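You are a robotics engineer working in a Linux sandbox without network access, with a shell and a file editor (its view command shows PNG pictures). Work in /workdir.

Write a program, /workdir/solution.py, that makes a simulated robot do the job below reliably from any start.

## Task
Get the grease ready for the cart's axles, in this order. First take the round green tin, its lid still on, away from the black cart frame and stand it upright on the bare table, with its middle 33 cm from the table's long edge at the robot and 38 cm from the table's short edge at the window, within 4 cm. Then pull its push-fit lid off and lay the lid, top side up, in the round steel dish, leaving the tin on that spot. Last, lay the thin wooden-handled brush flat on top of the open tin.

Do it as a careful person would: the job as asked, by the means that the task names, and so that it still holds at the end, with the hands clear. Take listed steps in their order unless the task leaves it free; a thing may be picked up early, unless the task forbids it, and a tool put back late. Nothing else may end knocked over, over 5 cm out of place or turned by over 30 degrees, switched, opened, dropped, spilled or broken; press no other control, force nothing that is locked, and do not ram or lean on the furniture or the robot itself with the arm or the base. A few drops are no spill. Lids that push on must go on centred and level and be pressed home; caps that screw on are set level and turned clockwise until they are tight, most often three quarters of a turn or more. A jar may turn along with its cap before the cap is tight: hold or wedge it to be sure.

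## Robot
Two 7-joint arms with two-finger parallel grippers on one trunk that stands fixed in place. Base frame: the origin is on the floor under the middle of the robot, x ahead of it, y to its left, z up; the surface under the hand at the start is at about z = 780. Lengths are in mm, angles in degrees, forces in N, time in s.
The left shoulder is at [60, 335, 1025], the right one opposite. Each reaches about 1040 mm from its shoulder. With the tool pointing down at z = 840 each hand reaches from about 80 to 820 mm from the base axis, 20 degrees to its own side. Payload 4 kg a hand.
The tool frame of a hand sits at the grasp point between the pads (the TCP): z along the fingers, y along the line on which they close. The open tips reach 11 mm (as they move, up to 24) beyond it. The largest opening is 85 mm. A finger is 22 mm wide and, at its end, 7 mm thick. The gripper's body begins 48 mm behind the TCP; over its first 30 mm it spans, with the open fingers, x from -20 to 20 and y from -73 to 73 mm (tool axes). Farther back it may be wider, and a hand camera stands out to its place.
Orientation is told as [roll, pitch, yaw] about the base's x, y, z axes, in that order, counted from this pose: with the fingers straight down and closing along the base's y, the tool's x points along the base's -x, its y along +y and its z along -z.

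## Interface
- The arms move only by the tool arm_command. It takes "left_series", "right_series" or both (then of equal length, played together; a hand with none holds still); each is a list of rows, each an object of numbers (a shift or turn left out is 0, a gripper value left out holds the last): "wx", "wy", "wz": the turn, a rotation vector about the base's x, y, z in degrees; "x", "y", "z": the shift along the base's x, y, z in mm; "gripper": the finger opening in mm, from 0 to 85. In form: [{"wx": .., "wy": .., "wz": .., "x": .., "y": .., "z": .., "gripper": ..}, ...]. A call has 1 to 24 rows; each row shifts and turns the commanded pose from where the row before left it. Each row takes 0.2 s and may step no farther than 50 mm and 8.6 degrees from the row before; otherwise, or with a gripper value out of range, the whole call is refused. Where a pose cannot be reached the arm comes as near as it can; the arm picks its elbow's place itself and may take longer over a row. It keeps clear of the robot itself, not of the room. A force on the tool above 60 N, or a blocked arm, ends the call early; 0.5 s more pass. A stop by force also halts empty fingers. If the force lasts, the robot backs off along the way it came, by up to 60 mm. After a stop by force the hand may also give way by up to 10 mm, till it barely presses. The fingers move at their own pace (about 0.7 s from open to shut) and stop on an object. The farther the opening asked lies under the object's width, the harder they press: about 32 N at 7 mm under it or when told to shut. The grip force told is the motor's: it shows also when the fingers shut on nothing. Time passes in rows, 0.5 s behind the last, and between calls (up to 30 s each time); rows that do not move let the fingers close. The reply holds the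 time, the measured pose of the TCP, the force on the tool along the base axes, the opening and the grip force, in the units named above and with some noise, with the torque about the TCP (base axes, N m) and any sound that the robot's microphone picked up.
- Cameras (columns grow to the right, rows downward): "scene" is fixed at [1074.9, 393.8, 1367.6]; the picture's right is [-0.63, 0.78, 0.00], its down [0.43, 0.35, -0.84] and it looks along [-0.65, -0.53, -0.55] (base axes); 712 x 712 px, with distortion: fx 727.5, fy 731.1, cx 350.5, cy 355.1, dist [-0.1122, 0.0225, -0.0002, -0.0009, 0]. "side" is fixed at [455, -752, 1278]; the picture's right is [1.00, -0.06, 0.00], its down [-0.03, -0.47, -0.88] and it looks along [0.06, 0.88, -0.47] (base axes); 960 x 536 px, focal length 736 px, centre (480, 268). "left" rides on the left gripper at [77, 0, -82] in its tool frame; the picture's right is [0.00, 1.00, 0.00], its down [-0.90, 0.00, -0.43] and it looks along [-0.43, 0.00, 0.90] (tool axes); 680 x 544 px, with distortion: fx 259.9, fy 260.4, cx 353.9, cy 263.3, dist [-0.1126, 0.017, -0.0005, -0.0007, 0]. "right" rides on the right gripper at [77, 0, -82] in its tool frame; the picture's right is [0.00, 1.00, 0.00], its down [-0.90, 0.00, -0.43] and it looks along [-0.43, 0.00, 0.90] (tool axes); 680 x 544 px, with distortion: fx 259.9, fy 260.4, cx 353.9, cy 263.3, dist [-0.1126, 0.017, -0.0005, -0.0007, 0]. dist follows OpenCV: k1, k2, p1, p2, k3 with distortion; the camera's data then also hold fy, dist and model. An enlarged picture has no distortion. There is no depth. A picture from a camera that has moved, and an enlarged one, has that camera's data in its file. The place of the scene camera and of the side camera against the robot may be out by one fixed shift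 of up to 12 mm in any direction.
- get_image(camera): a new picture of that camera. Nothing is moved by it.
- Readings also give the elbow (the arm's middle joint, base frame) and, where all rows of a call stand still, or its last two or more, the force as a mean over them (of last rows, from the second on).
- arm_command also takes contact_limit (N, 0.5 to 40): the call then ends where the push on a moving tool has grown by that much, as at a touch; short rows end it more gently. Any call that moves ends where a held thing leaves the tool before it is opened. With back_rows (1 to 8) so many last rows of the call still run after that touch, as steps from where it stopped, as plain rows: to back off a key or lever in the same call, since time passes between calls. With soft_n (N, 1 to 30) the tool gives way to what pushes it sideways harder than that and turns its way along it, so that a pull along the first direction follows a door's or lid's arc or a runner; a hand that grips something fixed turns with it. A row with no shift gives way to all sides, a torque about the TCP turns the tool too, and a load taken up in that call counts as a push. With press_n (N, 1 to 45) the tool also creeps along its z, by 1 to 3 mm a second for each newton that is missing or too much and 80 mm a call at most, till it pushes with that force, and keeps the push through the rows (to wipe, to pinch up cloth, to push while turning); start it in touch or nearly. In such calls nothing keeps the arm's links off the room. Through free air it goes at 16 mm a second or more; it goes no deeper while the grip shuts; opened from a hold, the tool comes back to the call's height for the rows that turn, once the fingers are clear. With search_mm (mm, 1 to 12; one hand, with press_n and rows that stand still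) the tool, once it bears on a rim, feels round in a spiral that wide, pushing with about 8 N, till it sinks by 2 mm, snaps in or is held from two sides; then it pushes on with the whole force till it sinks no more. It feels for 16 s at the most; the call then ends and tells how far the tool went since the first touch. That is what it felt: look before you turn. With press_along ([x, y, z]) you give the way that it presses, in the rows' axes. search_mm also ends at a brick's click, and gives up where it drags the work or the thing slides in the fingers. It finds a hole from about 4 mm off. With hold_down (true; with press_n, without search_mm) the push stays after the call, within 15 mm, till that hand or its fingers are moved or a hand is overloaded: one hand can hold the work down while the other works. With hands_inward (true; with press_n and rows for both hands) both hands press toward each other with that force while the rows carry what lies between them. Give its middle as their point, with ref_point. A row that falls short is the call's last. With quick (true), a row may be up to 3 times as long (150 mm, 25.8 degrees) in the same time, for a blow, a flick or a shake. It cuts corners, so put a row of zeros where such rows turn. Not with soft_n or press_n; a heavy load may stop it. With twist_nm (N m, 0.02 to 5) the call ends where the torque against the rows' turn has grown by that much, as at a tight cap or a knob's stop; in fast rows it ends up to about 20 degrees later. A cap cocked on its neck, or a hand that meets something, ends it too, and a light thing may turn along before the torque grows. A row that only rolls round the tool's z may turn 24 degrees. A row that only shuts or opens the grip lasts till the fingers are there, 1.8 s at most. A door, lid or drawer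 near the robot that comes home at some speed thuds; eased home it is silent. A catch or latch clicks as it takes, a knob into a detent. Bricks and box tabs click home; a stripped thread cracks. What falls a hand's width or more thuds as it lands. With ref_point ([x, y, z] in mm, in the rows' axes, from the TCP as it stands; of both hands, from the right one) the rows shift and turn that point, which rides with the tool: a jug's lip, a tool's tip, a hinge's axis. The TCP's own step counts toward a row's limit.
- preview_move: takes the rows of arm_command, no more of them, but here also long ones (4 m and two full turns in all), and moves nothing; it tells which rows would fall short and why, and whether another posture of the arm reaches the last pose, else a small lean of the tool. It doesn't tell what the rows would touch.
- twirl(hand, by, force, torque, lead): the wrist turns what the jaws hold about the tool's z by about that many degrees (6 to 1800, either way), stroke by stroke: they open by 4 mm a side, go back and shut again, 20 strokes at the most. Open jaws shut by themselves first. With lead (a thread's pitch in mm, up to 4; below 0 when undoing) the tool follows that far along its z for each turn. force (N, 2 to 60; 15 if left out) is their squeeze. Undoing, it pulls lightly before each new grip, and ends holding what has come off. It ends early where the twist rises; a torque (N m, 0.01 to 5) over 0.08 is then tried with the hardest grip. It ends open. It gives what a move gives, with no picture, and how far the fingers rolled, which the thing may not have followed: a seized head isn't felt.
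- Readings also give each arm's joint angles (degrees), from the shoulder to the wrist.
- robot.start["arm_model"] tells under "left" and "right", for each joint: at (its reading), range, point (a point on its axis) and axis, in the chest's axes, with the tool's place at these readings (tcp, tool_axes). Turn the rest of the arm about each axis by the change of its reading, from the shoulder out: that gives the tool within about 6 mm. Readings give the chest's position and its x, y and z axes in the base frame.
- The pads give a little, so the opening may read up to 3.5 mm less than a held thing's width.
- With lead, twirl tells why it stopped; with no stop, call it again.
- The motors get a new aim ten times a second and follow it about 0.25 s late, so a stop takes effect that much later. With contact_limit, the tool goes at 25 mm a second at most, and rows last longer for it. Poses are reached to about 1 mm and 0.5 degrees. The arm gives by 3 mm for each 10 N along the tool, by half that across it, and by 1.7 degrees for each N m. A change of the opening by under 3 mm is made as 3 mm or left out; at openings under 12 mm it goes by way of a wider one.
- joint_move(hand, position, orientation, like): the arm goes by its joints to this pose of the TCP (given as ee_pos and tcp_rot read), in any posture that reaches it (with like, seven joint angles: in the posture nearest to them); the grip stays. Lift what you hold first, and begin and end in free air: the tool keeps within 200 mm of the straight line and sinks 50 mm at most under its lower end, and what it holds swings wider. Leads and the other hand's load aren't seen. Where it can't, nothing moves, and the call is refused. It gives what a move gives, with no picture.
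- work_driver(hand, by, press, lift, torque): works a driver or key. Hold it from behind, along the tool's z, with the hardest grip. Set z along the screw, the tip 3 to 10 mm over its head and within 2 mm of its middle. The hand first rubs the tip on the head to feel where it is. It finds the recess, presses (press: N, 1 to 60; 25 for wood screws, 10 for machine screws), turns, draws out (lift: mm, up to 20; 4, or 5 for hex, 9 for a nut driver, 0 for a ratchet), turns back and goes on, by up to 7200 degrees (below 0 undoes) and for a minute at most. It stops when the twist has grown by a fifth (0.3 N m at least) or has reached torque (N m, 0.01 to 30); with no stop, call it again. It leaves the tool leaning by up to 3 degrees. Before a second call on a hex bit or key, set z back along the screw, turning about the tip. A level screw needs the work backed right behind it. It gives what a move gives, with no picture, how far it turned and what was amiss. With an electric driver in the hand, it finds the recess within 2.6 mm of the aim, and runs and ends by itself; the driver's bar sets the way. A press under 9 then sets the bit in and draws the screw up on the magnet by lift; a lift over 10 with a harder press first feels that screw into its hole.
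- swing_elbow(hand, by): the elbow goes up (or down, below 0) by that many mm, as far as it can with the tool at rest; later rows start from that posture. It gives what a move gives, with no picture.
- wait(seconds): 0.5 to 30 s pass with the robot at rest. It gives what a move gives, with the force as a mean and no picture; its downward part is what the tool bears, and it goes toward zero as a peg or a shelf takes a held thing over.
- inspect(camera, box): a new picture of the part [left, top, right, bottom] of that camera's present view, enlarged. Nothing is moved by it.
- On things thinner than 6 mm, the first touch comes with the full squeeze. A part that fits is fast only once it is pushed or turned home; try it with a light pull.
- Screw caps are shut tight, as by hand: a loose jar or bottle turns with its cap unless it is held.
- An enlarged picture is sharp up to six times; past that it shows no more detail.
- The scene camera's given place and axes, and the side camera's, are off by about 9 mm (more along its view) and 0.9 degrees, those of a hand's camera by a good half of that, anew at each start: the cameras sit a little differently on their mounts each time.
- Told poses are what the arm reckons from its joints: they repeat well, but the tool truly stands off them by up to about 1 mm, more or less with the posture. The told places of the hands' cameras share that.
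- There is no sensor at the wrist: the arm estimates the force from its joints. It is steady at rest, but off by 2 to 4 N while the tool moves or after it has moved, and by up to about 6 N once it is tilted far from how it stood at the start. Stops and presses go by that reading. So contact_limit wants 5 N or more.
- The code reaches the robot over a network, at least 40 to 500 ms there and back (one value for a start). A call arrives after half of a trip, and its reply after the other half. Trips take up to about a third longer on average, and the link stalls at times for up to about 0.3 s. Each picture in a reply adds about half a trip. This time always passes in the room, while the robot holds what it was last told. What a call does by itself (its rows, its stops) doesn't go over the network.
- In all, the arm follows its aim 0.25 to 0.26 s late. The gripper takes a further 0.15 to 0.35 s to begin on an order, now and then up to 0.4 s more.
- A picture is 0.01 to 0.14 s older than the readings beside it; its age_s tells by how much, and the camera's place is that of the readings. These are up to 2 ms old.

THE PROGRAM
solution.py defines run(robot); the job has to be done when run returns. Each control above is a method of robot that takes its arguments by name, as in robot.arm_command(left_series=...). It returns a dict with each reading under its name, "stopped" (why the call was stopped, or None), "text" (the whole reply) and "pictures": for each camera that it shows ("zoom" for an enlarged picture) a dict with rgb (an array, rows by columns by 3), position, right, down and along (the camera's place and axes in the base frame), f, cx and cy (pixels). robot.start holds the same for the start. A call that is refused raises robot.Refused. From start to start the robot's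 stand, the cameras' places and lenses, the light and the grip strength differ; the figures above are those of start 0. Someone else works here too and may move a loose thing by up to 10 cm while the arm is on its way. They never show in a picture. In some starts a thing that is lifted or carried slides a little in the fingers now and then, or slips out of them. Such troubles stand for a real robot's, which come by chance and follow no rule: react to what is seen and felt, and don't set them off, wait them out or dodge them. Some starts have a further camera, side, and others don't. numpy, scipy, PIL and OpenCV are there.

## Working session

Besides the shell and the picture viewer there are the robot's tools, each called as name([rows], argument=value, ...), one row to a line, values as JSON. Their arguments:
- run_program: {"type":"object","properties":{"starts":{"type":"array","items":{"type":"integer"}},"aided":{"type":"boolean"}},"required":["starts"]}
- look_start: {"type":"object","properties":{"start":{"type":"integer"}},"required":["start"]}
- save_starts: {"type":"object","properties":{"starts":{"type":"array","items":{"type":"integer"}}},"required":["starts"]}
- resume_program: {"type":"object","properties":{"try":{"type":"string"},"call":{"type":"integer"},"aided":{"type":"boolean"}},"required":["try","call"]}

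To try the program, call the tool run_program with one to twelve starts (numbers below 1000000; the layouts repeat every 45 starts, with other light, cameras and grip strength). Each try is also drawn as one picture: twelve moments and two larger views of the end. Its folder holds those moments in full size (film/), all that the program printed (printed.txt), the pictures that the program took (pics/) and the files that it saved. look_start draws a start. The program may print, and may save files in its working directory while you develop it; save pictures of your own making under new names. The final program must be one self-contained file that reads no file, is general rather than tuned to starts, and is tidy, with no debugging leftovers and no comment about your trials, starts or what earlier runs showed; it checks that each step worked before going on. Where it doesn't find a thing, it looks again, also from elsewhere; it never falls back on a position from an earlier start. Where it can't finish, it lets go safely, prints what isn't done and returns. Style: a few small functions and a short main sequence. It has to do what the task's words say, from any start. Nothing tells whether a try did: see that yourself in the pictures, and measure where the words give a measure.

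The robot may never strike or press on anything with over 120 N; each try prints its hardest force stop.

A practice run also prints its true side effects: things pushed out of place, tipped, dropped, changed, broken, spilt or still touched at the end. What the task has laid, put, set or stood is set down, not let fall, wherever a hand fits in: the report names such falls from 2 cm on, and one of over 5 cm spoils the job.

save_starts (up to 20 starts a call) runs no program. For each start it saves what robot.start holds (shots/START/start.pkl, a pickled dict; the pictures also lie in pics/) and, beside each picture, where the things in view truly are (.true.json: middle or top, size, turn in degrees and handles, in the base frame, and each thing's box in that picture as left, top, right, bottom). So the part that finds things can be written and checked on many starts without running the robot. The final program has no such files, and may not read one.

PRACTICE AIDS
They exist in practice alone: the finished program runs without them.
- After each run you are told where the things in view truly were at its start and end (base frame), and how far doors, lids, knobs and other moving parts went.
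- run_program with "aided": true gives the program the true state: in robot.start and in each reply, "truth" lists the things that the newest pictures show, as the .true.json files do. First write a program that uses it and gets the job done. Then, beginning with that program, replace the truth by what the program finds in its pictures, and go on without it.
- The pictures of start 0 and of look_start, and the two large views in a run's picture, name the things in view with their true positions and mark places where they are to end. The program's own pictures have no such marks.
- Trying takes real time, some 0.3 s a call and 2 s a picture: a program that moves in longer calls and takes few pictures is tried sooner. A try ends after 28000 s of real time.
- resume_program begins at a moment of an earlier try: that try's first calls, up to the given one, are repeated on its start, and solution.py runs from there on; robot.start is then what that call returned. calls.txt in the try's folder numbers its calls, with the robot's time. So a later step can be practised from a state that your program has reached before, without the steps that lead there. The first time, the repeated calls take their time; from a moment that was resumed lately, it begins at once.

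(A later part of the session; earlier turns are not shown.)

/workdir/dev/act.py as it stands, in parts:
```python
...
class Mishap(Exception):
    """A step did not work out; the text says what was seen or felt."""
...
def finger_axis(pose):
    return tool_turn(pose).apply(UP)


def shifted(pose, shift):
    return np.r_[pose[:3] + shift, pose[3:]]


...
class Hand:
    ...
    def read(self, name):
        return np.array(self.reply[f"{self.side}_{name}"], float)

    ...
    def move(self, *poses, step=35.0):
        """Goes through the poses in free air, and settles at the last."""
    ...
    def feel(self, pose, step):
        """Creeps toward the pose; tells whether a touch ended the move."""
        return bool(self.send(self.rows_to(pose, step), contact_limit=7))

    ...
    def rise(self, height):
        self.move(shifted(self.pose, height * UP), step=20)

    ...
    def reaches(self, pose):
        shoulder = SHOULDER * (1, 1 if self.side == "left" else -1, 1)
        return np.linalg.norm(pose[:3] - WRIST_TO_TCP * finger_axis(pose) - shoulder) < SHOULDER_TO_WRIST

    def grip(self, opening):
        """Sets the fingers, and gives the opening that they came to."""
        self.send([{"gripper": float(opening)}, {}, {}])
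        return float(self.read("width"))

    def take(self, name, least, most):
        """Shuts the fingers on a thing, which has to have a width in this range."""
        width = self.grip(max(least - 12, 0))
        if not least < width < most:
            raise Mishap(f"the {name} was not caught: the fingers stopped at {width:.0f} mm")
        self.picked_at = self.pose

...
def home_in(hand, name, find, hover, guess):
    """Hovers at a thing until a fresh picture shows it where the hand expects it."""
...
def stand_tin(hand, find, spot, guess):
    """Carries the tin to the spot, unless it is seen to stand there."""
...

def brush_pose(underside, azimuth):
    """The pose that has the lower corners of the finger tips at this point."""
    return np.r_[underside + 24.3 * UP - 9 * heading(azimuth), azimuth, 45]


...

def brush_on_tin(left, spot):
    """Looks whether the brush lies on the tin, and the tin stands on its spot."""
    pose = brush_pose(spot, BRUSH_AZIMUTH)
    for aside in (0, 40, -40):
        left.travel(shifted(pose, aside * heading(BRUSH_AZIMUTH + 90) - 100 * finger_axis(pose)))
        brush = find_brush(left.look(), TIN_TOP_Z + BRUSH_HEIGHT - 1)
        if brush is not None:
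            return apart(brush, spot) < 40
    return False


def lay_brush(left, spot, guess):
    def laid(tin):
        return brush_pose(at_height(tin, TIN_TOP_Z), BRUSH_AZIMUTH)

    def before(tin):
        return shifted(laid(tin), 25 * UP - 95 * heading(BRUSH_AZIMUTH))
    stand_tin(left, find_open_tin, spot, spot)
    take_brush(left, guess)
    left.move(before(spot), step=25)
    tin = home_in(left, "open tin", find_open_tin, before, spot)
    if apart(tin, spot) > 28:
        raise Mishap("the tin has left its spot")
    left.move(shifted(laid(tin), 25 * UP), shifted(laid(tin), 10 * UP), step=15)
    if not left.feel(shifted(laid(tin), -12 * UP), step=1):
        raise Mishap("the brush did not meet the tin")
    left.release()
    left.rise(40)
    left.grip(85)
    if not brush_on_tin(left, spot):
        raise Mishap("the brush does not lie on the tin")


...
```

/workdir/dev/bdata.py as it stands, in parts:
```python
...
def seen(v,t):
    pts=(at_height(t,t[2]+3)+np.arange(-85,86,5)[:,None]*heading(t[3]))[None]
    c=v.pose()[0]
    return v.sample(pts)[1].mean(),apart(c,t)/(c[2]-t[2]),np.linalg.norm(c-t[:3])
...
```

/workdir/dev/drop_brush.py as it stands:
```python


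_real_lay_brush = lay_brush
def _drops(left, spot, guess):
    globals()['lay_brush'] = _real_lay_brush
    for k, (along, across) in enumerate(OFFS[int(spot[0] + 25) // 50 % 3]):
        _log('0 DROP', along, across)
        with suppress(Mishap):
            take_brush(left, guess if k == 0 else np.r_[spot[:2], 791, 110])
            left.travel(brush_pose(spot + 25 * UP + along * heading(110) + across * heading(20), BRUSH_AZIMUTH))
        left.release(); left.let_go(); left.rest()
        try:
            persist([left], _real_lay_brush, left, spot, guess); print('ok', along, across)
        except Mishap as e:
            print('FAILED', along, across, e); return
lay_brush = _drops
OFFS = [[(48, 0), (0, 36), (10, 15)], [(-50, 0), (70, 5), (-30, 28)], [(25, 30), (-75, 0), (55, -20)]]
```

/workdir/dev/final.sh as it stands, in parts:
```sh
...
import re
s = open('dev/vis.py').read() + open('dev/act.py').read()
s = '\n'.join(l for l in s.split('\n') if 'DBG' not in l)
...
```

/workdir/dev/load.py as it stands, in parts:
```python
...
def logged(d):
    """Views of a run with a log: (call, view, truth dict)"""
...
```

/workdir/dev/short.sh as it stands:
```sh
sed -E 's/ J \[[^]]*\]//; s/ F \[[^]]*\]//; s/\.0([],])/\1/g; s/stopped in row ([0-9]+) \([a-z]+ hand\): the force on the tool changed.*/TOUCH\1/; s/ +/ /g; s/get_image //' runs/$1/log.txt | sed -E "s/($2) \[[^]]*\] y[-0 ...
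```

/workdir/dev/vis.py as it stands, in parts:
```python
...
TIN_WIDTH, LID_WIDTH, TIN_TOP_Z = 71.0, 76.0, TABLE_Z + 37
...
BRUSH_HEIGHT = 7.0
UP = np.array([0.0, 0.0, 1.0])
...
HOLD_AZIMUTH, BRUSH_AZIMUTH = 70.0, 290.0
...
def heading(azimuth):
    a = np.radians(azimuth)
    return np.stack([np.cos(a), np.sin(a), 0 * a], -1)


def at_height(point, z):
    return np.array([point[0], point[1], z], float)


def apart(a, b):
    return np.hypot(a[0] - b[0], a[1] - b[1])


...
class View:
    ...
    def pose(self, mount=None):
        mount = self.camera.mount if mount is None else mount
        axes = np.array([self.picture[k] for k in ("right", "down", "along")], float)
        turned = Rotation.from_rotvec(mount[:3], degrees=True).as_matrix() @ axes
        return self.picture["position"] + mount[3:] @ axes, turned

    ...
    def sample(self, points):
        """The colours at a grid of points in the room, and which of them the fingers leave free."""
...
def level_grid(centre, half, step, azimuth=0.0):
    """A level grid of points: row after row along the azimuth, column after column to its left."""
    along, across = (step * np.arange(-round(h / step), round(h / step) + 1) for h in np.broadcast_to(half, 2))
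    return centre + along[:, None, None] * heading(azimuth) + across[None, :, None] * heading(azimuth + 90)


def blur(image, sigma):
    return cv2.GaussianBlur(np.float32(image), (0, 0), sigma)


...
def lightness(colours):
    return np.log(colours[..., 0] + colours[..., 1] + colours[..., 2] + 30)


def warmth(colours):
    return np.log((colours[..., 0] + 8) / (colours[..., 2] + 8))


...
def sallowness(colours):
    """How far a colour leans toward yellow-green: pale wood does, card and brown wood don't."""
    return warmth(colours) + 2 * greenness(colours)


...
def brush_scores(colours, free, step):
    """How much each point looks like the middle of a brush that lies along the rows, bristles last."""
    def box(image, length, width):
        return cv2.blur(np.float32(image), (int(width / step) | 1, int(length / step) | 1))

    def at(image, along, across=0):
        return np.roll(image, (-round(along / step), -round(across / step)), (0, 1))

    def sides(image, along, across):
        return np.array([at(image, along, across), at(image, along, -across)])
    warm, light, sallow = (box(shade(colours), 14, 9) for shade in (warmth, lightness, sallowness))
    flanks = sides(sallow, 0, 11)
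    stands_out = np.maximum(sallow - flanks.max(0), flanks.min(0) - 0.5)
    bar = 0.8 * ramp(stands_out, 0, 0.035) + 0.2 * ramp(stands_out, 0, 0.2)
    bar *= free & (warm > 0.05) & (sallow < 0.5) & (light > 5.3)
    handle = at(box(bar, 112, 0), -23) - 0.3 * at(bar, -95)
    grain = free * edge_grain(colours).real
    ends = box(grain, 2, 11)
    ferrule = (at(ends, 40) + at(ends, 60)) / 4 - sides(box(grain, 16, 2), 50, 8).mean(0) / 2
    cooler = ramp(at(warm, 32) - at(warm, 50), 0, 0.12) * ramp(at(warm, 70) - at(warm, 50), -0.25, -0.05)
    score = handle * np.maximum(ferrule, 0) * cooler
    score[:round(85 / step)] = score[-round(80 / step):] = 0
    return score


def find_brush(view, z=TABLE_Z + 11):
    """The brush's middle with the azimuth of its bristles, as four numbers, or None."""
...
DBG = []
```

```bash
cd /workdir; for s in 31001 86456 53123; do echo == $s; sh dev/short.sh 031_start$s 'dish|tin lid' | awk '/DROP/{p=1;n=0} p&&n++<22' | sed 's/tin \[[^]]*\] y[-0-9]* t[0-9]* //' | grep -v find_open | cut -c1-100; done
```

```text
== 31001
0 DROP -50 0
60 left brush [770, -69, 792] y90 t0 
 find_brush [769.8 -70.2 791. 90.5] ['0.78'] 0.9s
62 left brush [770, -69, 792] y90 t0 
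 find_brush [769.6 -69.7 791. 90.5] ['0.73'] 1.0s
65 t122 L 23 feel [767.9 -60.6 811.1] [ 0. 45.3 100.5] w 46.4 0.6 TOUCH21
78 left brush [719, 150, 784] y97 t180 
80 left brush [719, 150, 784] y97 t180 
 find_brush None ['0.05'] 1.0s
82 left brush [719, 150, 784] y97 t180 
 find_brush None ['0.11'] 1.7s
84 left brush [719, 150, 784] y97 t180 
 find_brush None ['0.22'] 1.5s
86 left brush [719, 150, 784] y97 t180 
 find_brush None ['0.13'] 1.7s
88 left brush [719, 150, 784] y97 t180 
 find_brush [720. 152.4 791. 98. ] ['0.88'] 1.7s
90 left brush [719, 150, 784] y97 t180 
 find_brush [717.6 150. 791. 97.5] ['0.89'] 1.3s
93 t180 L 23 feel [717.3 158.7 816.7] [ 0. 44.6 97.4] w 46.4 0.0 TOUCH17
103 left brush [719, 150, 784] y97 t180 
== 86456
0 DROP 48 0
60 left brush [720, -69, 792] y90 t0 
 find_brush [718.3 -68.7 791. 90. ] ['0.76'] 0.9s
63 t124 L 23 feel [718.9 -59.8 811.2] [ 0. 45.1 90.2] w 46.0 0.1 TOUCH21
76 left brush [548, 240, 784] y94 t180 
78 left brush [548, 240, 784] y94 t180 
 find_brush None ['0.18'] 0.9s
80 left brush [548, 240, 784] y94 t180 
 find_brush None ['0.07'] 1.7s
82 left brush [548, 240, 784] y94 t180 
 find_brush None ['0.03'] 1.6s
84 left brush [548, 240, 784] y94 t180 
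 find_brush None ['0.04'] 1.6s
86 left brush [548, 240, 784] y94 t180 
 find_brush None ['0.23'] 1.7s
88 left brush [548, 240, 784] y94 t180 
 find_brush None ['0.27'] 1.6s
90 left brush [548, 240, 784] y94 t180 
 find_brush [537.9 340.3 791. 274. ] ['0.47'] 1.7s
92 left brush [548, 240, 784] y94 t180 
 find_brush [546.3 245.8 791. 95. ] ['0.87'] 1.3s
0 DROP 0 36
112 left brush [608, 192, 819] y110 t180 
 find_brush [609. 190. 791. 113.] ['0.58'] 0.9s
115 t225 L 23 feel [605.4 198.7 832. ] [ 0. 44.9 113.2] w 46.4 0.0 TOUCH9
128 left brush [669, 232, 784] y104 t180 
130 left brush [669, 232, 784] y104 t180 
 find_brush None ['0.17'] 0.9s
132 left brush [669, 232, 784] y104 t180 
 find_brush None ['0.04'] 1.6s
134 left brush [669, 232, 784] y104 t180 
 find_brush None ['0.03'] 1.5s
136 left brush [669, 232, 784] y104 t180 
 find_brush None ['0.03'] 1.7s
138 left brush [669, 232, 784] y104 t180 
 find_brush None ['0.27'] 1.4s
140 left brush [669, 232, 784] y104 t180 
 find_brush None ['0.28'] 1.4s
142 left brush [669, 232, 784] y104 t180 
 find_brush None ['0.07'] 1.4s
144 left brush [669, 232, 784] y104 t180 
 find_brush None ['0.18'] 1.4s
== 53123
0 DROP 25 30
62 left brush [820, -69, 792] y90 t0 
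 find_brush [818.9 -72.5 791. 89.5] ['0.63'] 1.0s
65 t124 L 23 feel [815.3 -64.5 811. ] [ -0.1 45. 109.4] w 46.4 1.0 TOUCH22
78 left brush [750, 229, 784] y111 t180 
80 left brush [750, 229, 784] y111 t180 
 find_brush None ['0.13'] 1.0s
82 left brush [750, 229, 784] y111 t180 
 find_brush None ['0.10'] 1.8s
84 left brush [750, 229, 784] y111 t180 
 find_brush None ['0.16'] 1.6s
86 left brush [750, 229, 784] y111 t180 
 find_brush None ['0.18'] 1.7s
88 left brush [750, 229, 784] y111 t180 
 find_brush [751.7 228.9 791. 112.5] ['0.89'] 1.7s
90 left brush [750, 229, 784] y111 t180 
 find_brush [748.8 226.3 791. 112. ] ['0.90'] 1.3s
93 t179 L 23 feel [745.2 234.1 838.9] [ 0.2 45.1 112.2] w 46.4 0.7 TOUCH6
103 left brush [750, 229, 784] y111 t180 
105 left brush [750, 229, 784] y111 t180 
0 DROP -75 0
186 left brush [716, 186, 819] y111 t180 
 find_brush [716.5 178.1 791. 108.5] ['0.62'] 0.9s
188 left brush [716, 186, 819] y111 t180 
 find_brush [718.7 179.6 791. 113.5] ['0.63'] 0.9s
191 t365 L 23 feel [715.5 187.5 832. ] [ 0.7 45.1 113.7] w 46.0 0.4 TOUCH9
204 left brush [783, 134, 784] y98 t0 
206 left brush [783, 134, 784] y98 t0 
208 left brush [783, 134, 784] y98 t0 
 find_brush None ['0.13'] 1.0s
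210 left brush [783, 134, 784] y98 t0 
 find_brush None ['0.11'] 1.6s
212 left brush [783, 134, 784] y98 t0 
 find_brush None ['0.17'] 1.6s
214 left brush [783, 134, 784] y98 t0 
 find_brush None ['0.25'] 1.6s
216 left brush [783, 134, 784] y98 t0 
 find_brush [782.5 138.6 791. 98. ] ['0.86'] 1.6s
218 left brush [783, 134, 784] y98 t0 
 find_brush [781.5 131.4 791. 98.5] ['0.88'] 1.2s
0 DROP 55 -20
265 left brush [717, 186, 819] y110 t0 
 find_brush [721.1 180.3 791. 112. ] ['0.67'] 0.9s
267 left brush [717, 186, 819] y110 t0 
 find_brush [719.7 181.3 791. 112.5] ['0.67'] 1.0s
270 t509 L 23 feel [716.8 189.6 831.8] [ -0.2 44.9 112.4] w 46.0 0.3 TOUCH10
284 left brush [656, 226, 784] y98 t0 
286 left brush [656, 226, 784] y98 t0 
288 left brush [656, 226, 784] y98 t0 
 find_brush None ['0.13'] 0.9s
290 left brush [656, 226, 784] y98 t0 
 find_brush None ['0.12'] 1.4s
292 left brush [656, 226, 784] y98 t0 
 find_brush None ['0.21'] 1.3s
294 left brush [656, 226, 784] y98 t0 
 find_brush None ['0.15'] 1.4s
296 left brush [656, 226, 784] y98 t0 
 find_brush [660.1 226.9 791. 98.5] ['0.64'] 1.4s
298 left brush [656, 226, 784] y98 t0 
 find_brush [654.6 223.4 791. 98.5] ['0.94'] 1.1s
```

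```bash
cd /workdir/dev; export OMP_NUM_THREADS=1 OPENBLAS_NUM_THREADS=1; cat > t_b1.py <<'E'
from load import *
np.set_printoptions(precision=1,suppress=True)
ims=[]
for d,calls in (('031_start86456',(128,138,140,144,146)),('031_start31001',(78,90)),('031_start53123',(78,90,284))):
    for n,v,T in logged('../runs/'+d):
        if n in calls:
            DBG.clear(); b=find_brush(v); print(d,n,b,'%.2f'%DBG[-1],T.get('brush'))
            ims.append(cv2.resize(v.picture['rgb'][:,:,::-1],(400,320)))
while len(ims)%4: ims.append(ims[0]*0)
cv2.imwrite('/tmp/m.png',np.vstack([np.hstack(ims[i:i+4]) for i in range(0,len(ims),4)]))
E
timeout 300 python3 t_b1.py
```

```text
031_start86456 128 None 0.26 [669. 232. 784. 104.]
031_start86456 138 None 0.27 [669. 232. 784. 104.]
031_start86456 140 None 0.35 [669. 232. 784. 104.]
031_start86456 144 None 0.18 [669. 232. 784. 104.]
031_start31001 78 [717.5 149.6 791.   97.5] 0.85 [719. 150. 784.  97.]
031_start31001 90 [716.6 149.8 791.   97. ] 0.89 [719. 150. 784.  97.]
031_start53123 78 None 0.04 [750. 229. 784. 111.]
031_start53123 90 [748.7 226.3 791.  112. ] 0.90 [750. 229. 784. 111.]
031_start53123 284 None 0.04 [656. 226. 784.  98.]
```

View /tmp/m.png

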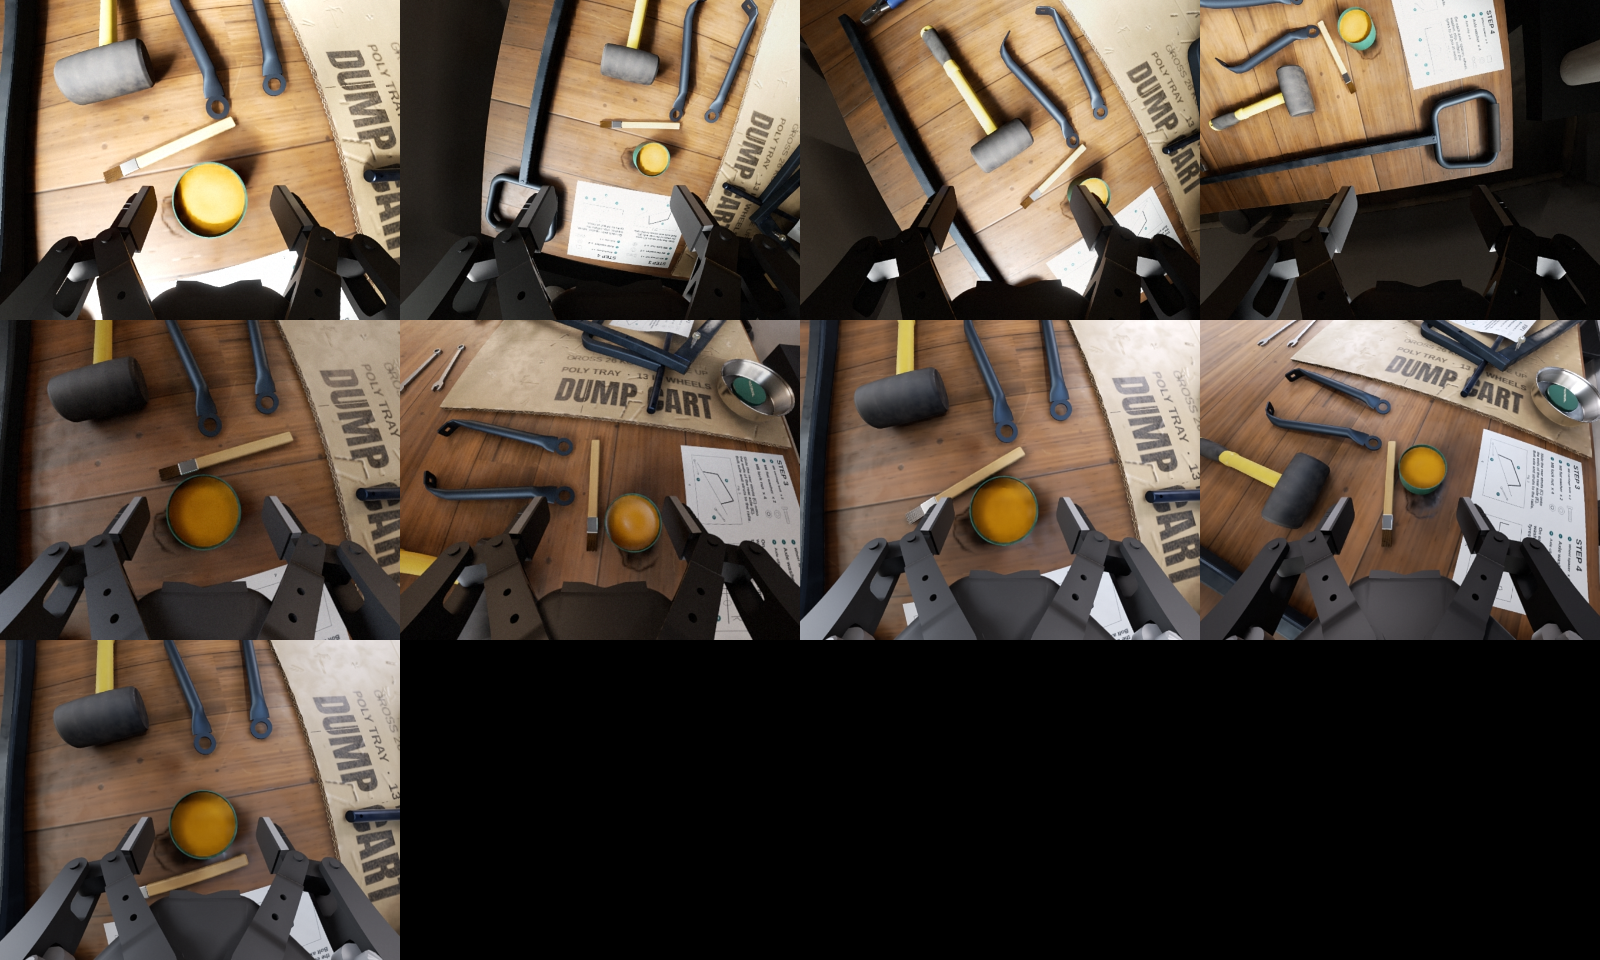

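```bash
cd /workdir/dev; export OMP_NUM_THREADS=1 OPENBLAS_NUM_THREADS=1; cat > t_b2.py <<'E'
from load import *
np.set_printoptions(precision=2,suppress=True,linewidth=200)
for d,calls in (('031_start86456',(128,138,140,144,92)),('031_start31001',(78,))):
    for n,v,T in logged('../runs/'+d):
        if n in calls:
            t=T['brush']; g=level_grid(t[:3]+(0,0,3),(100,20),1.0,t[3]); c,free=v.sample(g)
            sc=brush_scores(*v.sample(level_grid(t[:3]+(0,0,3),(130,25),1.0,t[3])),1.0).max()
            box=lambda im:cv2.blur(np.float32(im),(9,15))
            w,l,s=box(warmth(c)),box(lightness(c)),box(sallowness(c))
            print(d,n,'score %.2f'%sc,'rgb',c[80,20].astype(int),c[80,8].astype(int),c[80,32].astype(int))
            print('   sallow mid',s[30:140:20,20],'flanks',s[30:140:20,9],s[30:140:20,31])
            print('   warm 32/50/70',w[[132,150,170],20],'handle',w[30:140:30,20])
E
timeout 300 python3 t_b2.py
```

```text
031_start86456 92 score 0.79 rgb [206 192 137] [93 70 47] [98 70 44]
   sallow mid [0.23 0.24 0.25 0.26 0.28 0.28] flanks [0.12 0.11 0.11 0.09 0.11 0.11] [0.11 0.11 0.15 0.12 0.16 0.14]
   warm 32/50/70 [0.46 0.   1.01] handle [0.34 0.38 0.4  0.46]
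031_start86456 128 score 0.05 rgb [236 256 263] [228 214 183] [215 194 159]
   sallow mid [0.11 0.09 0.06 0.06 0.06 0.07] flanks [-0.02  0.14  0.12  0.1   0.08  0.08] [0.15 0.15 0.12 0.08 0.07 0.06]
   warm 32/50/70 [-0.08 -0.15  0.69] handle [-0.02 -0.08 -0.09 -0.09]
031_start86456 138 score 0.04 rgb [225 239 230] [192 170 130] [199 176 136]
   sallow mid [0.09 0.1  0.1  0.1  0.1  0.1 ] flanks [-0.02  0.16  0.14  0.12  0.13  0.1 ] [0.14 0.13 0.14 0.1  0.1  0.07]
   warm 32/50/70 [ 0.02 -0.16  0.99] handle [ 0.03 -0.01 -0.01  0.01]
031_start86456 140 score 0.14 rgb [224 241 242] [174 149 118] [208 193 164]
   sallow mid [0.09 0.09 0.07 0.08 0.08 0.09] flanks [-0.    0.14  0.11  0.1   0.1   0.07] [0.12 0.13 0.1  0.06 0.06 0.04]
   warm 32/50/70 [-0.03 -0.16  0.86] handle [-0.01 -0.05 -0.04 -0.04]
031_start86456 144 score 0.04 rgb [226 239 228] [202 179 132] [182 156 110]
   sallow mid [0.09 0.1  0.1  0.1  0.1  0.1 ] flanks [-0.05  0.18  0.17  0.16  0.16  0.15] [0.15 0.15 0.16 0.14 0.14 0.12]
   warm 32/50/70 [ 0.03 -0.04  1.16] handle [0.05 0.02 0.01 0.02]
031_start31001 78 score 0.85 rgb [149 144 107] [99 81 61] [55 40 28]
   sallow mid [0.21 0.23 0.23 0.24 0.24 0.22] flanks [0.09 0.06 0.09 0.04 0.05 0.06] [0.1  0.12 0.15 0.1  0.09 0.12]
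   warm 32/50/70 [ 0.36 -0.15  0.91] handle [0.25 0.3  0.32 0.37]
```

```bash
cd /workdir/dev; export OMP_NUM_THREADS=1 OPENBLAS_NUM_THREADS=1; cp vis.py vis_old.py; python3 - <<'E'
s=open('vis.py').read()
s=s.replace('''    stands_out = np.maximum(sallow - flanks.max(0), flanks.min(0) - 0.5)
''','''    glaring = (light > 6.45) * (light - sides(light, 0, 11).max(0) - 0.03)
    stands_out = np.max([sallow - flanks.max(0), flanks.min(0) - 0.5, glaring], 0)
''').replace('''    bar *= free & (warm > 0.05) & (sallow < 0.5) & (light > 5.3)
''','''    bar *= free & ((warm > 0.05) | (glaring > 0)) & (sallow < 0.5) & (light > 5.3)
''')
open('vis.py','w').write(s)
E
cat > t_b3.py <<'E'
from load import *
import vis,vis_old,sys
from multiprocessing import Pool
cv2.setNumThreads(1)
def job(d):
    out=[]; last=None; seen=set()
    for n,v,T in logged(d):
        t=T.get('brush',last); last=t
        key=(tuple(np.round(v.picture['position'],-1)),None if t is None else tuple(t))
        if v.cam!='left' or v.holding or t is None or key in seen: continue
        seen.add(key); v.camera.grey=v.grey
        z=t[2]+3 if t[2]>810 else 791
        c=v.pose()[0]; vis_=v.sample((t[:3]+np.arange(-80,81,10)[:,None]*heading(t[3]))[None])[1].mean(); sl=apart(c,t)/(c[2]-t[2])
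        r=[]
        for m in (vis_old,vis):
            m.DBG.clear(); m.find_brush.__defaults__=(z,)
            src=m.find_brush(v); s=float(m.DBG[-1]); r+= [s, src is not None and apart(src,t)<20, src is not None and apart(src,t)>=20]
        out.append((v.file[8:],vis_,sl,*r))
    return out
ds=[d for g in sys.argv[2:] for d in sorted(glob.glob('../runs/'+g))]
R=sum(Pool(2).map(job,ds,1),[]); pickle.dump(R,open(sys.argv[1],'wb'))
good=[r for r in R if r[1]>0.95 and r[2]<0.9]
print(len(R),'views',len(good),'good; found old',sum(r[4] for r in good),'new',sum(r[7] for r in good),'false old',sum(r[5] for r in R),'new',sum(r[8] for r in R))
for r in R:
    if r[4]!=r[7] or r[5] or r[8] or (r in good and not r[7]): print(r[0],'vis %.1f slant %.2f old %.2f %d%d new %.2f %d%d'%r[1:])
E
timeout 575 python3 t_b3.py b3a.pkl '031_*' '027_*' '017_*'
```

```text
154 views 59 good; found old 54 new 59 false old 1 new 0
031_start86456/pics/110_left.png vis 0.9 slant 0.35 old 0.23 00 new 0.65 10
031_start86456/pics/115_left.png vis 1.0 slant 0.41 old 0.46 01 new 0.53 10
031_start86456/pics/159_left.png vis 1.0 slant 0.33 old 0.04 00 new 0.40 10
031_start86456/pics/170_left.png vis 1.0 slant 0.20 old 0.27 00 new 0.81 10
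031_start86456/pics/172_left.png vis 0.8 slant 0.33 old 0.28 00 new 0.52 10
031_start86456/pics/177_left.png vis 1.0 slant 0.56 old 0.15 00 new 0.44 10
031_start86456/pics/272_left.png vis 1.0 slant 0.56 old 0.20 00 new 0.52 10
```

```bash
cd /workdir/dev; export OMP_NUM_THREADS=1 OPENBLAS_NUM_THREADS=1; timeout 575 python3 t_b3.py b3b.pkl '014_*' '012_*' '028_*' 
```

```text
157 views 73 good; found old 71 new 72 false old 1 new 1
012_start0/pics/007_left.png vis 1.0 slant 0.59 old 0.37 00 new 0.62 10
012_start17/pics/002_left.png vis 1.0 slant 1.32 old 0.53 10 new 0.10 00
012_start18/pics/007_left.png vis 1.0 slant 0.54 old 0.42 01 new 0.42 01
```

```bash
cd /workdir; python3 - <<'E'
s=open('dev/act.py').read()
a=s.index('def brush_pose('); b=s.index('def brush_on_tin(')
s=s[:a]+'''def brush_pose(underside, azimuth, lean=45, short=9):
    """The pose that has the finger tips level with this point, and the TCP so far short of it."""
    return np.r_[underside + 24.3 * UP - short * heading(azimuth), azimuth, lean]


def brush_grasp(hand, brush, tin):
    """As square to the brush as the arm's reach allows: at its middle, or beside the tin steeply at its far end."""
    underside, azimuth = brush[:3] - BRUSH_HEIGHT * UP, (brush[3] - 210) % 180 + 210
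    if 40 < apart(brush, tin) < 115:
        return brush_pose(underside, azimuth, 15, np.copysign(45, (tin - underside) @ heading(azimuth)))
    for skew in (0, 10, -10, 20, -20, 30, -30, 45, -45):
        if hand.reaches(brush_pose(underside, azimuth + skew)):
            return brush_pose(underside, azimuth + skew)
    raise Mishap("the brush is out of reach")


def take_brush(left, guess, tin):
    """Picks the brush up; tells the fingers' lean, and how far short of its middle they hold it."""
    def over(brush):
        pose = brush_grasp(left, brush, tin + 1000)
        return shifted(pose, -90 * finger_axis(pose))
    brush = home_in(left, "brush", find_brush, over, guess)
    grasp = brush_grasp(left, brush, tin)
    left.grip(46 if grasp[4] > 30 else 30)
    left.move(shifted(grasp, 50 * UP))
    left.feel(shifted(grasp, -10 * UP), step=2)
    left.rise(1)
    left.take("brush", 8, 18)
    left.rise(50)
    return grasp[4], (brush - grasp[:4])[:3] @ heading(grasp[3])


'''+s[b:]
open('/tmp/draft.py','w').write(s)
E
sed -n '/^def brush_pose/,/^# ---.*the job/p' dev/act.py | wc -l
```

```text
61
```

```bash
cd /workdir; python3 - <<'E'
s=open('dev/act.py').read()
a=s.index('def brush_pose('); b=s.index('def brush_on_tin(')
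s=s[:a]+'''def brush_pose(underside, azimuth, lean=45, short=9):
    """The pose that has the finger tips level with this point, and the TCP so far short of it."""
    return np.r_[underside[:3] + 24.3 * UP - short * heading(azimuth), azimuth, lean]


def brush_approach(hand, brush):
    """The azimuth in which to take the brush: as nearly along it as the arm's reach allows."""
    for azimuth in (brush[3] - 210) % 180 + 210 + np.array([0, 10, -10, 20, -20, 30, -30, 45, -45]):
        if hand.reaches(brush_pose(brush, azimuth)):
            return azimuth
    raise Mishap("the brush is out of reach")


def take_brush(left, guess, tin):
    """Takes the brush by its middle, or beside the tin steeply by its far end; tells how it is held."""
    def over(brush):
        pose = brush_pose(brush[:3] - BRUSH_HEIGHT * UP, brush_approach(left, brush))
        return shifted(pose, -90 * finger_axis(pose))
    brush = home_in(left, "brush", find_brush, over, guess)
    azimuth, opening, lean, short = brush_approach(left, brush), 46, 45, 9
    if 40 < apart(brush, tin) < 115:
        opening, lean, short = 30, 15, np.copysign(45, (tin - brush[:3]) @ heading(azimuth))
    grasp = brush_pose(brush[:3] - BRUSH_HEIGHT * UP, azimuth, lean, short)
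    left.grip(opening)
    left.move(shifted(grasp, 45 * UP))
    left.feel(shifted(grasp, -10 * UP), step=2.3)
    left.rise(1)
    left.take("brush", 8, 18)
    left.rise(55)
    return lean, short


'''+s[b:]
s=s.replace('''    def laid(tin):
        return brush_pose(at_height(tin, TIN_TOP_Z), BRUSH_AZIMUTH)

    def before(tin):
        return shifted(laid(tin), 25 * UP - 95 * heading(BRUSH_AZIMUTH))
    stand_tin(left, find_open_tin, spot, spot)
    take_brush(left, guess)
    left.move(before(spot), step=25)
''','''    def before(tin):
        return brush_pose(at_height(tin, TIN_TOP_Z + 25), BRUSH_AZIMUTH, lean, 104)
    stand_tin(left, find_open_tin, spot, spot)
    lean, short = take_brush(left, guess, spot)
    left.move(before(spot), step=25)
''').replace('''    left.move(shifted(laid(tin), 25 * UP), shifted(laid(tin), 10 * UP), step=15)
    if not left.feel(shifted(laid(tin), -12 * UP), step=1):
''','''    laid = brush_pose(at_height(tin, TIN_TOP_Z), BRUSH_AZIMUTH, lean, short)
    left.move(shifted(laid, 25 * UP), shifted(laid, 10 * UP), step=15)
    if not left.feel(shifted(laid, -12 * UP), step=1):
''')
open('dev/act.py','w').write(s)
s=open('dev/drop_brush.py').read()
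s=s.replace("np.r_[spot[:2], 791, 110])","np.r_[spot[:2], 791, 110], spot)")
open('dev/drop_brush.py','w').write(s)
E
sed -n '/^def lay_brush/,/^# ---/p' dev/act.py; cat dev/vis.py dev/act.py dev/debug.py dev/drop_brush.py > solution.py
```

```text
def lay_brush(left, spot, guess):
    def before(tin):
        return brush_pose(at_height(tin, TIN_TOP_Z + 25), BRUSH_AZIMUTH, lean, 104)
    stand_tin(left, find_open_tin, spot, spot)
    lean, short = take_brush(left, guess, spot)
    left.move(before(spot), step=25)
    tin = home_in(left, "open tin", find_open_tin, before, spot)
    if apart(tin, spot) > 28:
        raise Mishap("the tin has left its spot")
    laid = brush_pose(at_height(tin, TIN_TOP_Z), BRUSH_AZIMUTH, lean, short)
    left.move(shifted(laid, 25 * UP), shifted(laid, 10 * UP), step=15)
    if not left.feel(shifted(laid, -12 * UP), step=1):
        raise Mishap("the brush did not meet the tin")
    left.release()
    left.rise(40)
    left.grip(85)
    if not brush_on_tin(left, spot):
        raise Mishap("the brush does not lie on the tin")


# ---------------------------------------------------------------- the job
```

run_program(starts=[31001,86456,53123], aided=true)

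```text
start 31001: the program ran to its end; ended at 498 s after 251 calls; force stops 0; side effects: none; picture: runs/032_start31001/film.png
truly, at the start (base frame, mm): grease tin middle [523.0, -239.0, 844.0], turned 90.0 degrees; assembly table right end top [660.0, 190.0, 780.0], turned 90.0 degrees; grease brush middle [770.0, -69.0, 792.0], turned 90.0 degrees; grease tin lid middle [523.0, -239.0, 859.0], turned 90.0 degrees; lock nut middle [563.0, -168.0, 849.0], turned 90.0 degrees; steel parts dish middle [440.0, -80.0, 809.0], turned 90.0 degrees; wheel fitting sheet middle [465.0, 185.0, 780.0], its own corners [[583.0, 51.0, 780.0], [563.0, 334.0, 780.0], [347.0, 319.0, 780.0], [367.0, 36.0, 780.0]], 100% lying open; lock nut middle [383.0, -492.0, 849.0], turned 90.0 degrees
truly, at the end (base frame, mm): grease tin middle [664.0, 190.0, 798.0], turned 89.0 degrees; assembly table right end top [660.0, 190.0, 780.0], turned 90.0 degrees; grease brush middle [662.0, 189.0, 819.0], turned 110.0 degrees; lock nut middle [563.0, -168.0, 849.0], turned 90.0 degrees; instruction leaflet middle [616.0, -418.0, 797.0], its own corners [[681.0, -584.0, 790.0], [757.0, -311.0, 788.0], [551.0, -252.0, 806.0], [475.0, -526.0, 801.0]], 100% lying open; rear axle assembly middle [668.0, -421.0, 798.0], turned 80.0 degrees; tow handle middle [812.0, 450.0, 793.0], turned 90.0 degrees; lock nut middle [383.0, -492.0, 849.0], turned 90.0 degrees; wheel fitting sheet middle [465.0, 185.0, 780.0], its own corners [[583.0, 51.0, 780.0], [563.0, 334.0, 780.0], [347.0, 319.0, 780.0], [367.0, 36.0, 780.0]], 100% lying open; grease tin lid middle [437.0, -84.0, 807.0], turned 86.0 degrees; steel parts dish middle [440.0, -80.0, 809.0], turned 90.0 degrees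; rubber mallet middle [950.0, 295.0, 809.0], turned -177.0 degrees; cart chassis middle [773.0, -499.0, 857.0], turned 90.0 degrees; flattened carton middle [718.0, -615.0, 784.0], turned 90.0 degrees; left rear strut middle [874.0, 169.0, 785.0], turned 123.0 degrees
Trying again: the brush did not meet the tin
ok -50 0
ok 70 5
ok -30 28

start 86456: the program ran to its end; ended at 473 s after 242 calls; force stops 0; side effects: none; picture: runs/032_start86456/film.png
truly, at the start (base frame, mm): grease tin middle [473.0, -240.0, 844.0], turned 90.0 degrees; assembly table right end top [610.0, 190.0, 780.0], turned 90.0 degrees; grease brush middle [720.0, -69.0, 792.0], turned 90.0 degrees; grease tin lid middle [473.0, -240.0, 859.0], turned 90.0 degrees; lock nut middle [513.0, -168.0, 849.0], turned 90.0 degrees; wheel fitting sheet middle [415.0, 185.0, 780.0], its own corners [[533.0, 51.0, 780.0], [513.0, 334.0, 780.0], [297.0, 319.0, 780.0], [317.0, 36.0, 780.0]], 100% lying open; instruction leaflet middle [566.0, -418.0, 797.0], its own corners [[631.0, -584.0, 790.0], [707.0, -311.0, 788.0], [501.0, -253.0, 806.0], [425.0, -526.0, 801.0]], 100% lying open; lock nut middle [333.0, -492.0, 849.0], turned 90.0 degrees; rear axle assembly middle [618.0, -421.0, 798.0], turned 80.0 degrees; steel parts dish middle [390.0, -80.0, 809.0], turned 90.0 degrees
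truly, at the end (base frame, mm): grease tin middle [603.0, 189.0, 798.0], turned 88.0 degrees; assembly table right end top [610.0, 190.0, 780.0], turned 90.0 degrees; grease brush middle [602.0, 188.0, 819.0], turned 110.0 degrees; instruction leaflet middle [566.0, -418.0, 797.0], its own corners [[631.0, -584.0, 790.0], [707.0, -311.0, 788.0], [501.0, -253.0, 806.0], [425.0, -526.0, 801.0]], 100% lying open; lock nut middle [513.0, -168.0, 849.0], turned 90.0 degrees; rear axle assembly middle [618.0, -421.0, 798.0], turned 80.0 degrees; tow handle middle [762.0, 450.0, 793.0], turned 90.0 degrees; rubber mallet middle [900.0, 295.0, 809.0], turned -177.0 degrees; lock nut middle [333.0, -492.0, 849.0], turned 90.0 degrees; cart chassis middle [723.0, -499.0, 857.0], turned 90.0 degrees; wheel fitting sheet middle [415.0, 185.0, 780.0], its own corners [[533.0, 51.0, 780.0], [513.0, 334.0, 780.0], [297.0, 319.0, 780.0], [317.0, 36.0, 780.0]], 100% lying open; grease tin lid middle [393.0, -85.0, 807.0], turned 88.0 degrees; steel parts dish middle [390.0, -80.0, 809.0], turned 90.0 degrees; flattened carton middle [668.0, -615.0, 784.0], turned 90.0 degrees; left rear strut middle [824.0, 169.0, 785.0], turned 123.0 degrees; tie bar middle [904.0, -596.0, 904.0], turned to 0.0 degrees (shut 0.0, open 30.0)
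truly, parts that move: tie bar turns from 0 (shut) to 30 (open) degrees: 0 at the start, 0 to 0 on the way, 0 at the end
ok 48 0
ok 0 36
Trying again: the brush was not found
ok 10 15

start 53123: the program ran to its end; ended at 405 s after 210 calls; force stops 0; side effects: none; picture: runs/032_start53123/film.png
truly, at the start (base frame, mm): grease tin middle [573.0, -239.0, 844.0], turned 90.0 degrees; assembly table right end top [710.0, 190.0, 780.0], turned 90.0 degrees; grease brush middle [820.0, -69.0, 792.0], turned 90.0 degrees; grease tin lid middle [573.0, -239.0, 859.0], turned 90.0 degrees; lock nut middle [613.0, -168.0, 849.0], turned 90.0 degrees; lock nut middle [433.0, -492.0, 849.0], turned 90.0 degrees; steel parts dish middle [490.0, -80.0, 809.0], turned 90.0 degrees; wheel fitting sheet middle [515.0, 185.0, 780.0], its own corners [[633.0, 51.0, 780.0], [613.0, 334.0, 780.0], [397.0, 319.0, 780.0], [417.0, 36.0, 780.0]], 100% lying open
truly, at the end (base frame, mm): grease tin middle [694.0, 179.0, 798.0], turned 82.0 degrees; assembly table right end top [710.0, 190.0, 780.0], turned 90.0 degrees; grease brush middle [694.0, 181.0, 819.0], turned 110.0 degrees; lock nut middle [613.0, -168.0, 849.0], turned 90.0 degrees; instruction leaflet middle [666.0, -418.0, 797.0], its own corners [[731.0, -584.0, 790.0], [807.0, -311.0, 788.0], [601.0, -252.0, 806.0], [525.0, -526.0, 801.0]], 100% lying open; lock nut middle [433.0, -492.0, 849.0], turned 90.0 degrees; rear axle assembly middle [718.0, -421.0, 798.0], turned 80.0 degrees; tow handle middle [862.0, 450.0, 793.0], turned 90.0 degrees; wheel fitting sheet middle [515.0, 185.0, 780.0], its own corners [[632.0, 51.0, 780.0], [613.0, 334.0, 780.0], [397.0, 319.0,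 780.0], [417.0, 36.0, 780.0]], 100% lying open; grease tin lid middle [491.0, -82.0, 807.0], turned 87.0 degrees; steel parts dish middle [490.0, -80.0, 809.0], turned 90.0 degrees; rubber mallet middle [1000.0, 295.0, 809.0], turned -177.0 degrees; cart chassis middle [823.0, -499.0, 857.0], turned 90.0 degrees; flattened carton middle [768.0, -615.0, 784.0], turned 90.0 degrees; left rear strut middle [924.0, 169.0, 785.0], turned 123.0 degrees
ok 25 30
ok -75 0
ok 55 -20
```

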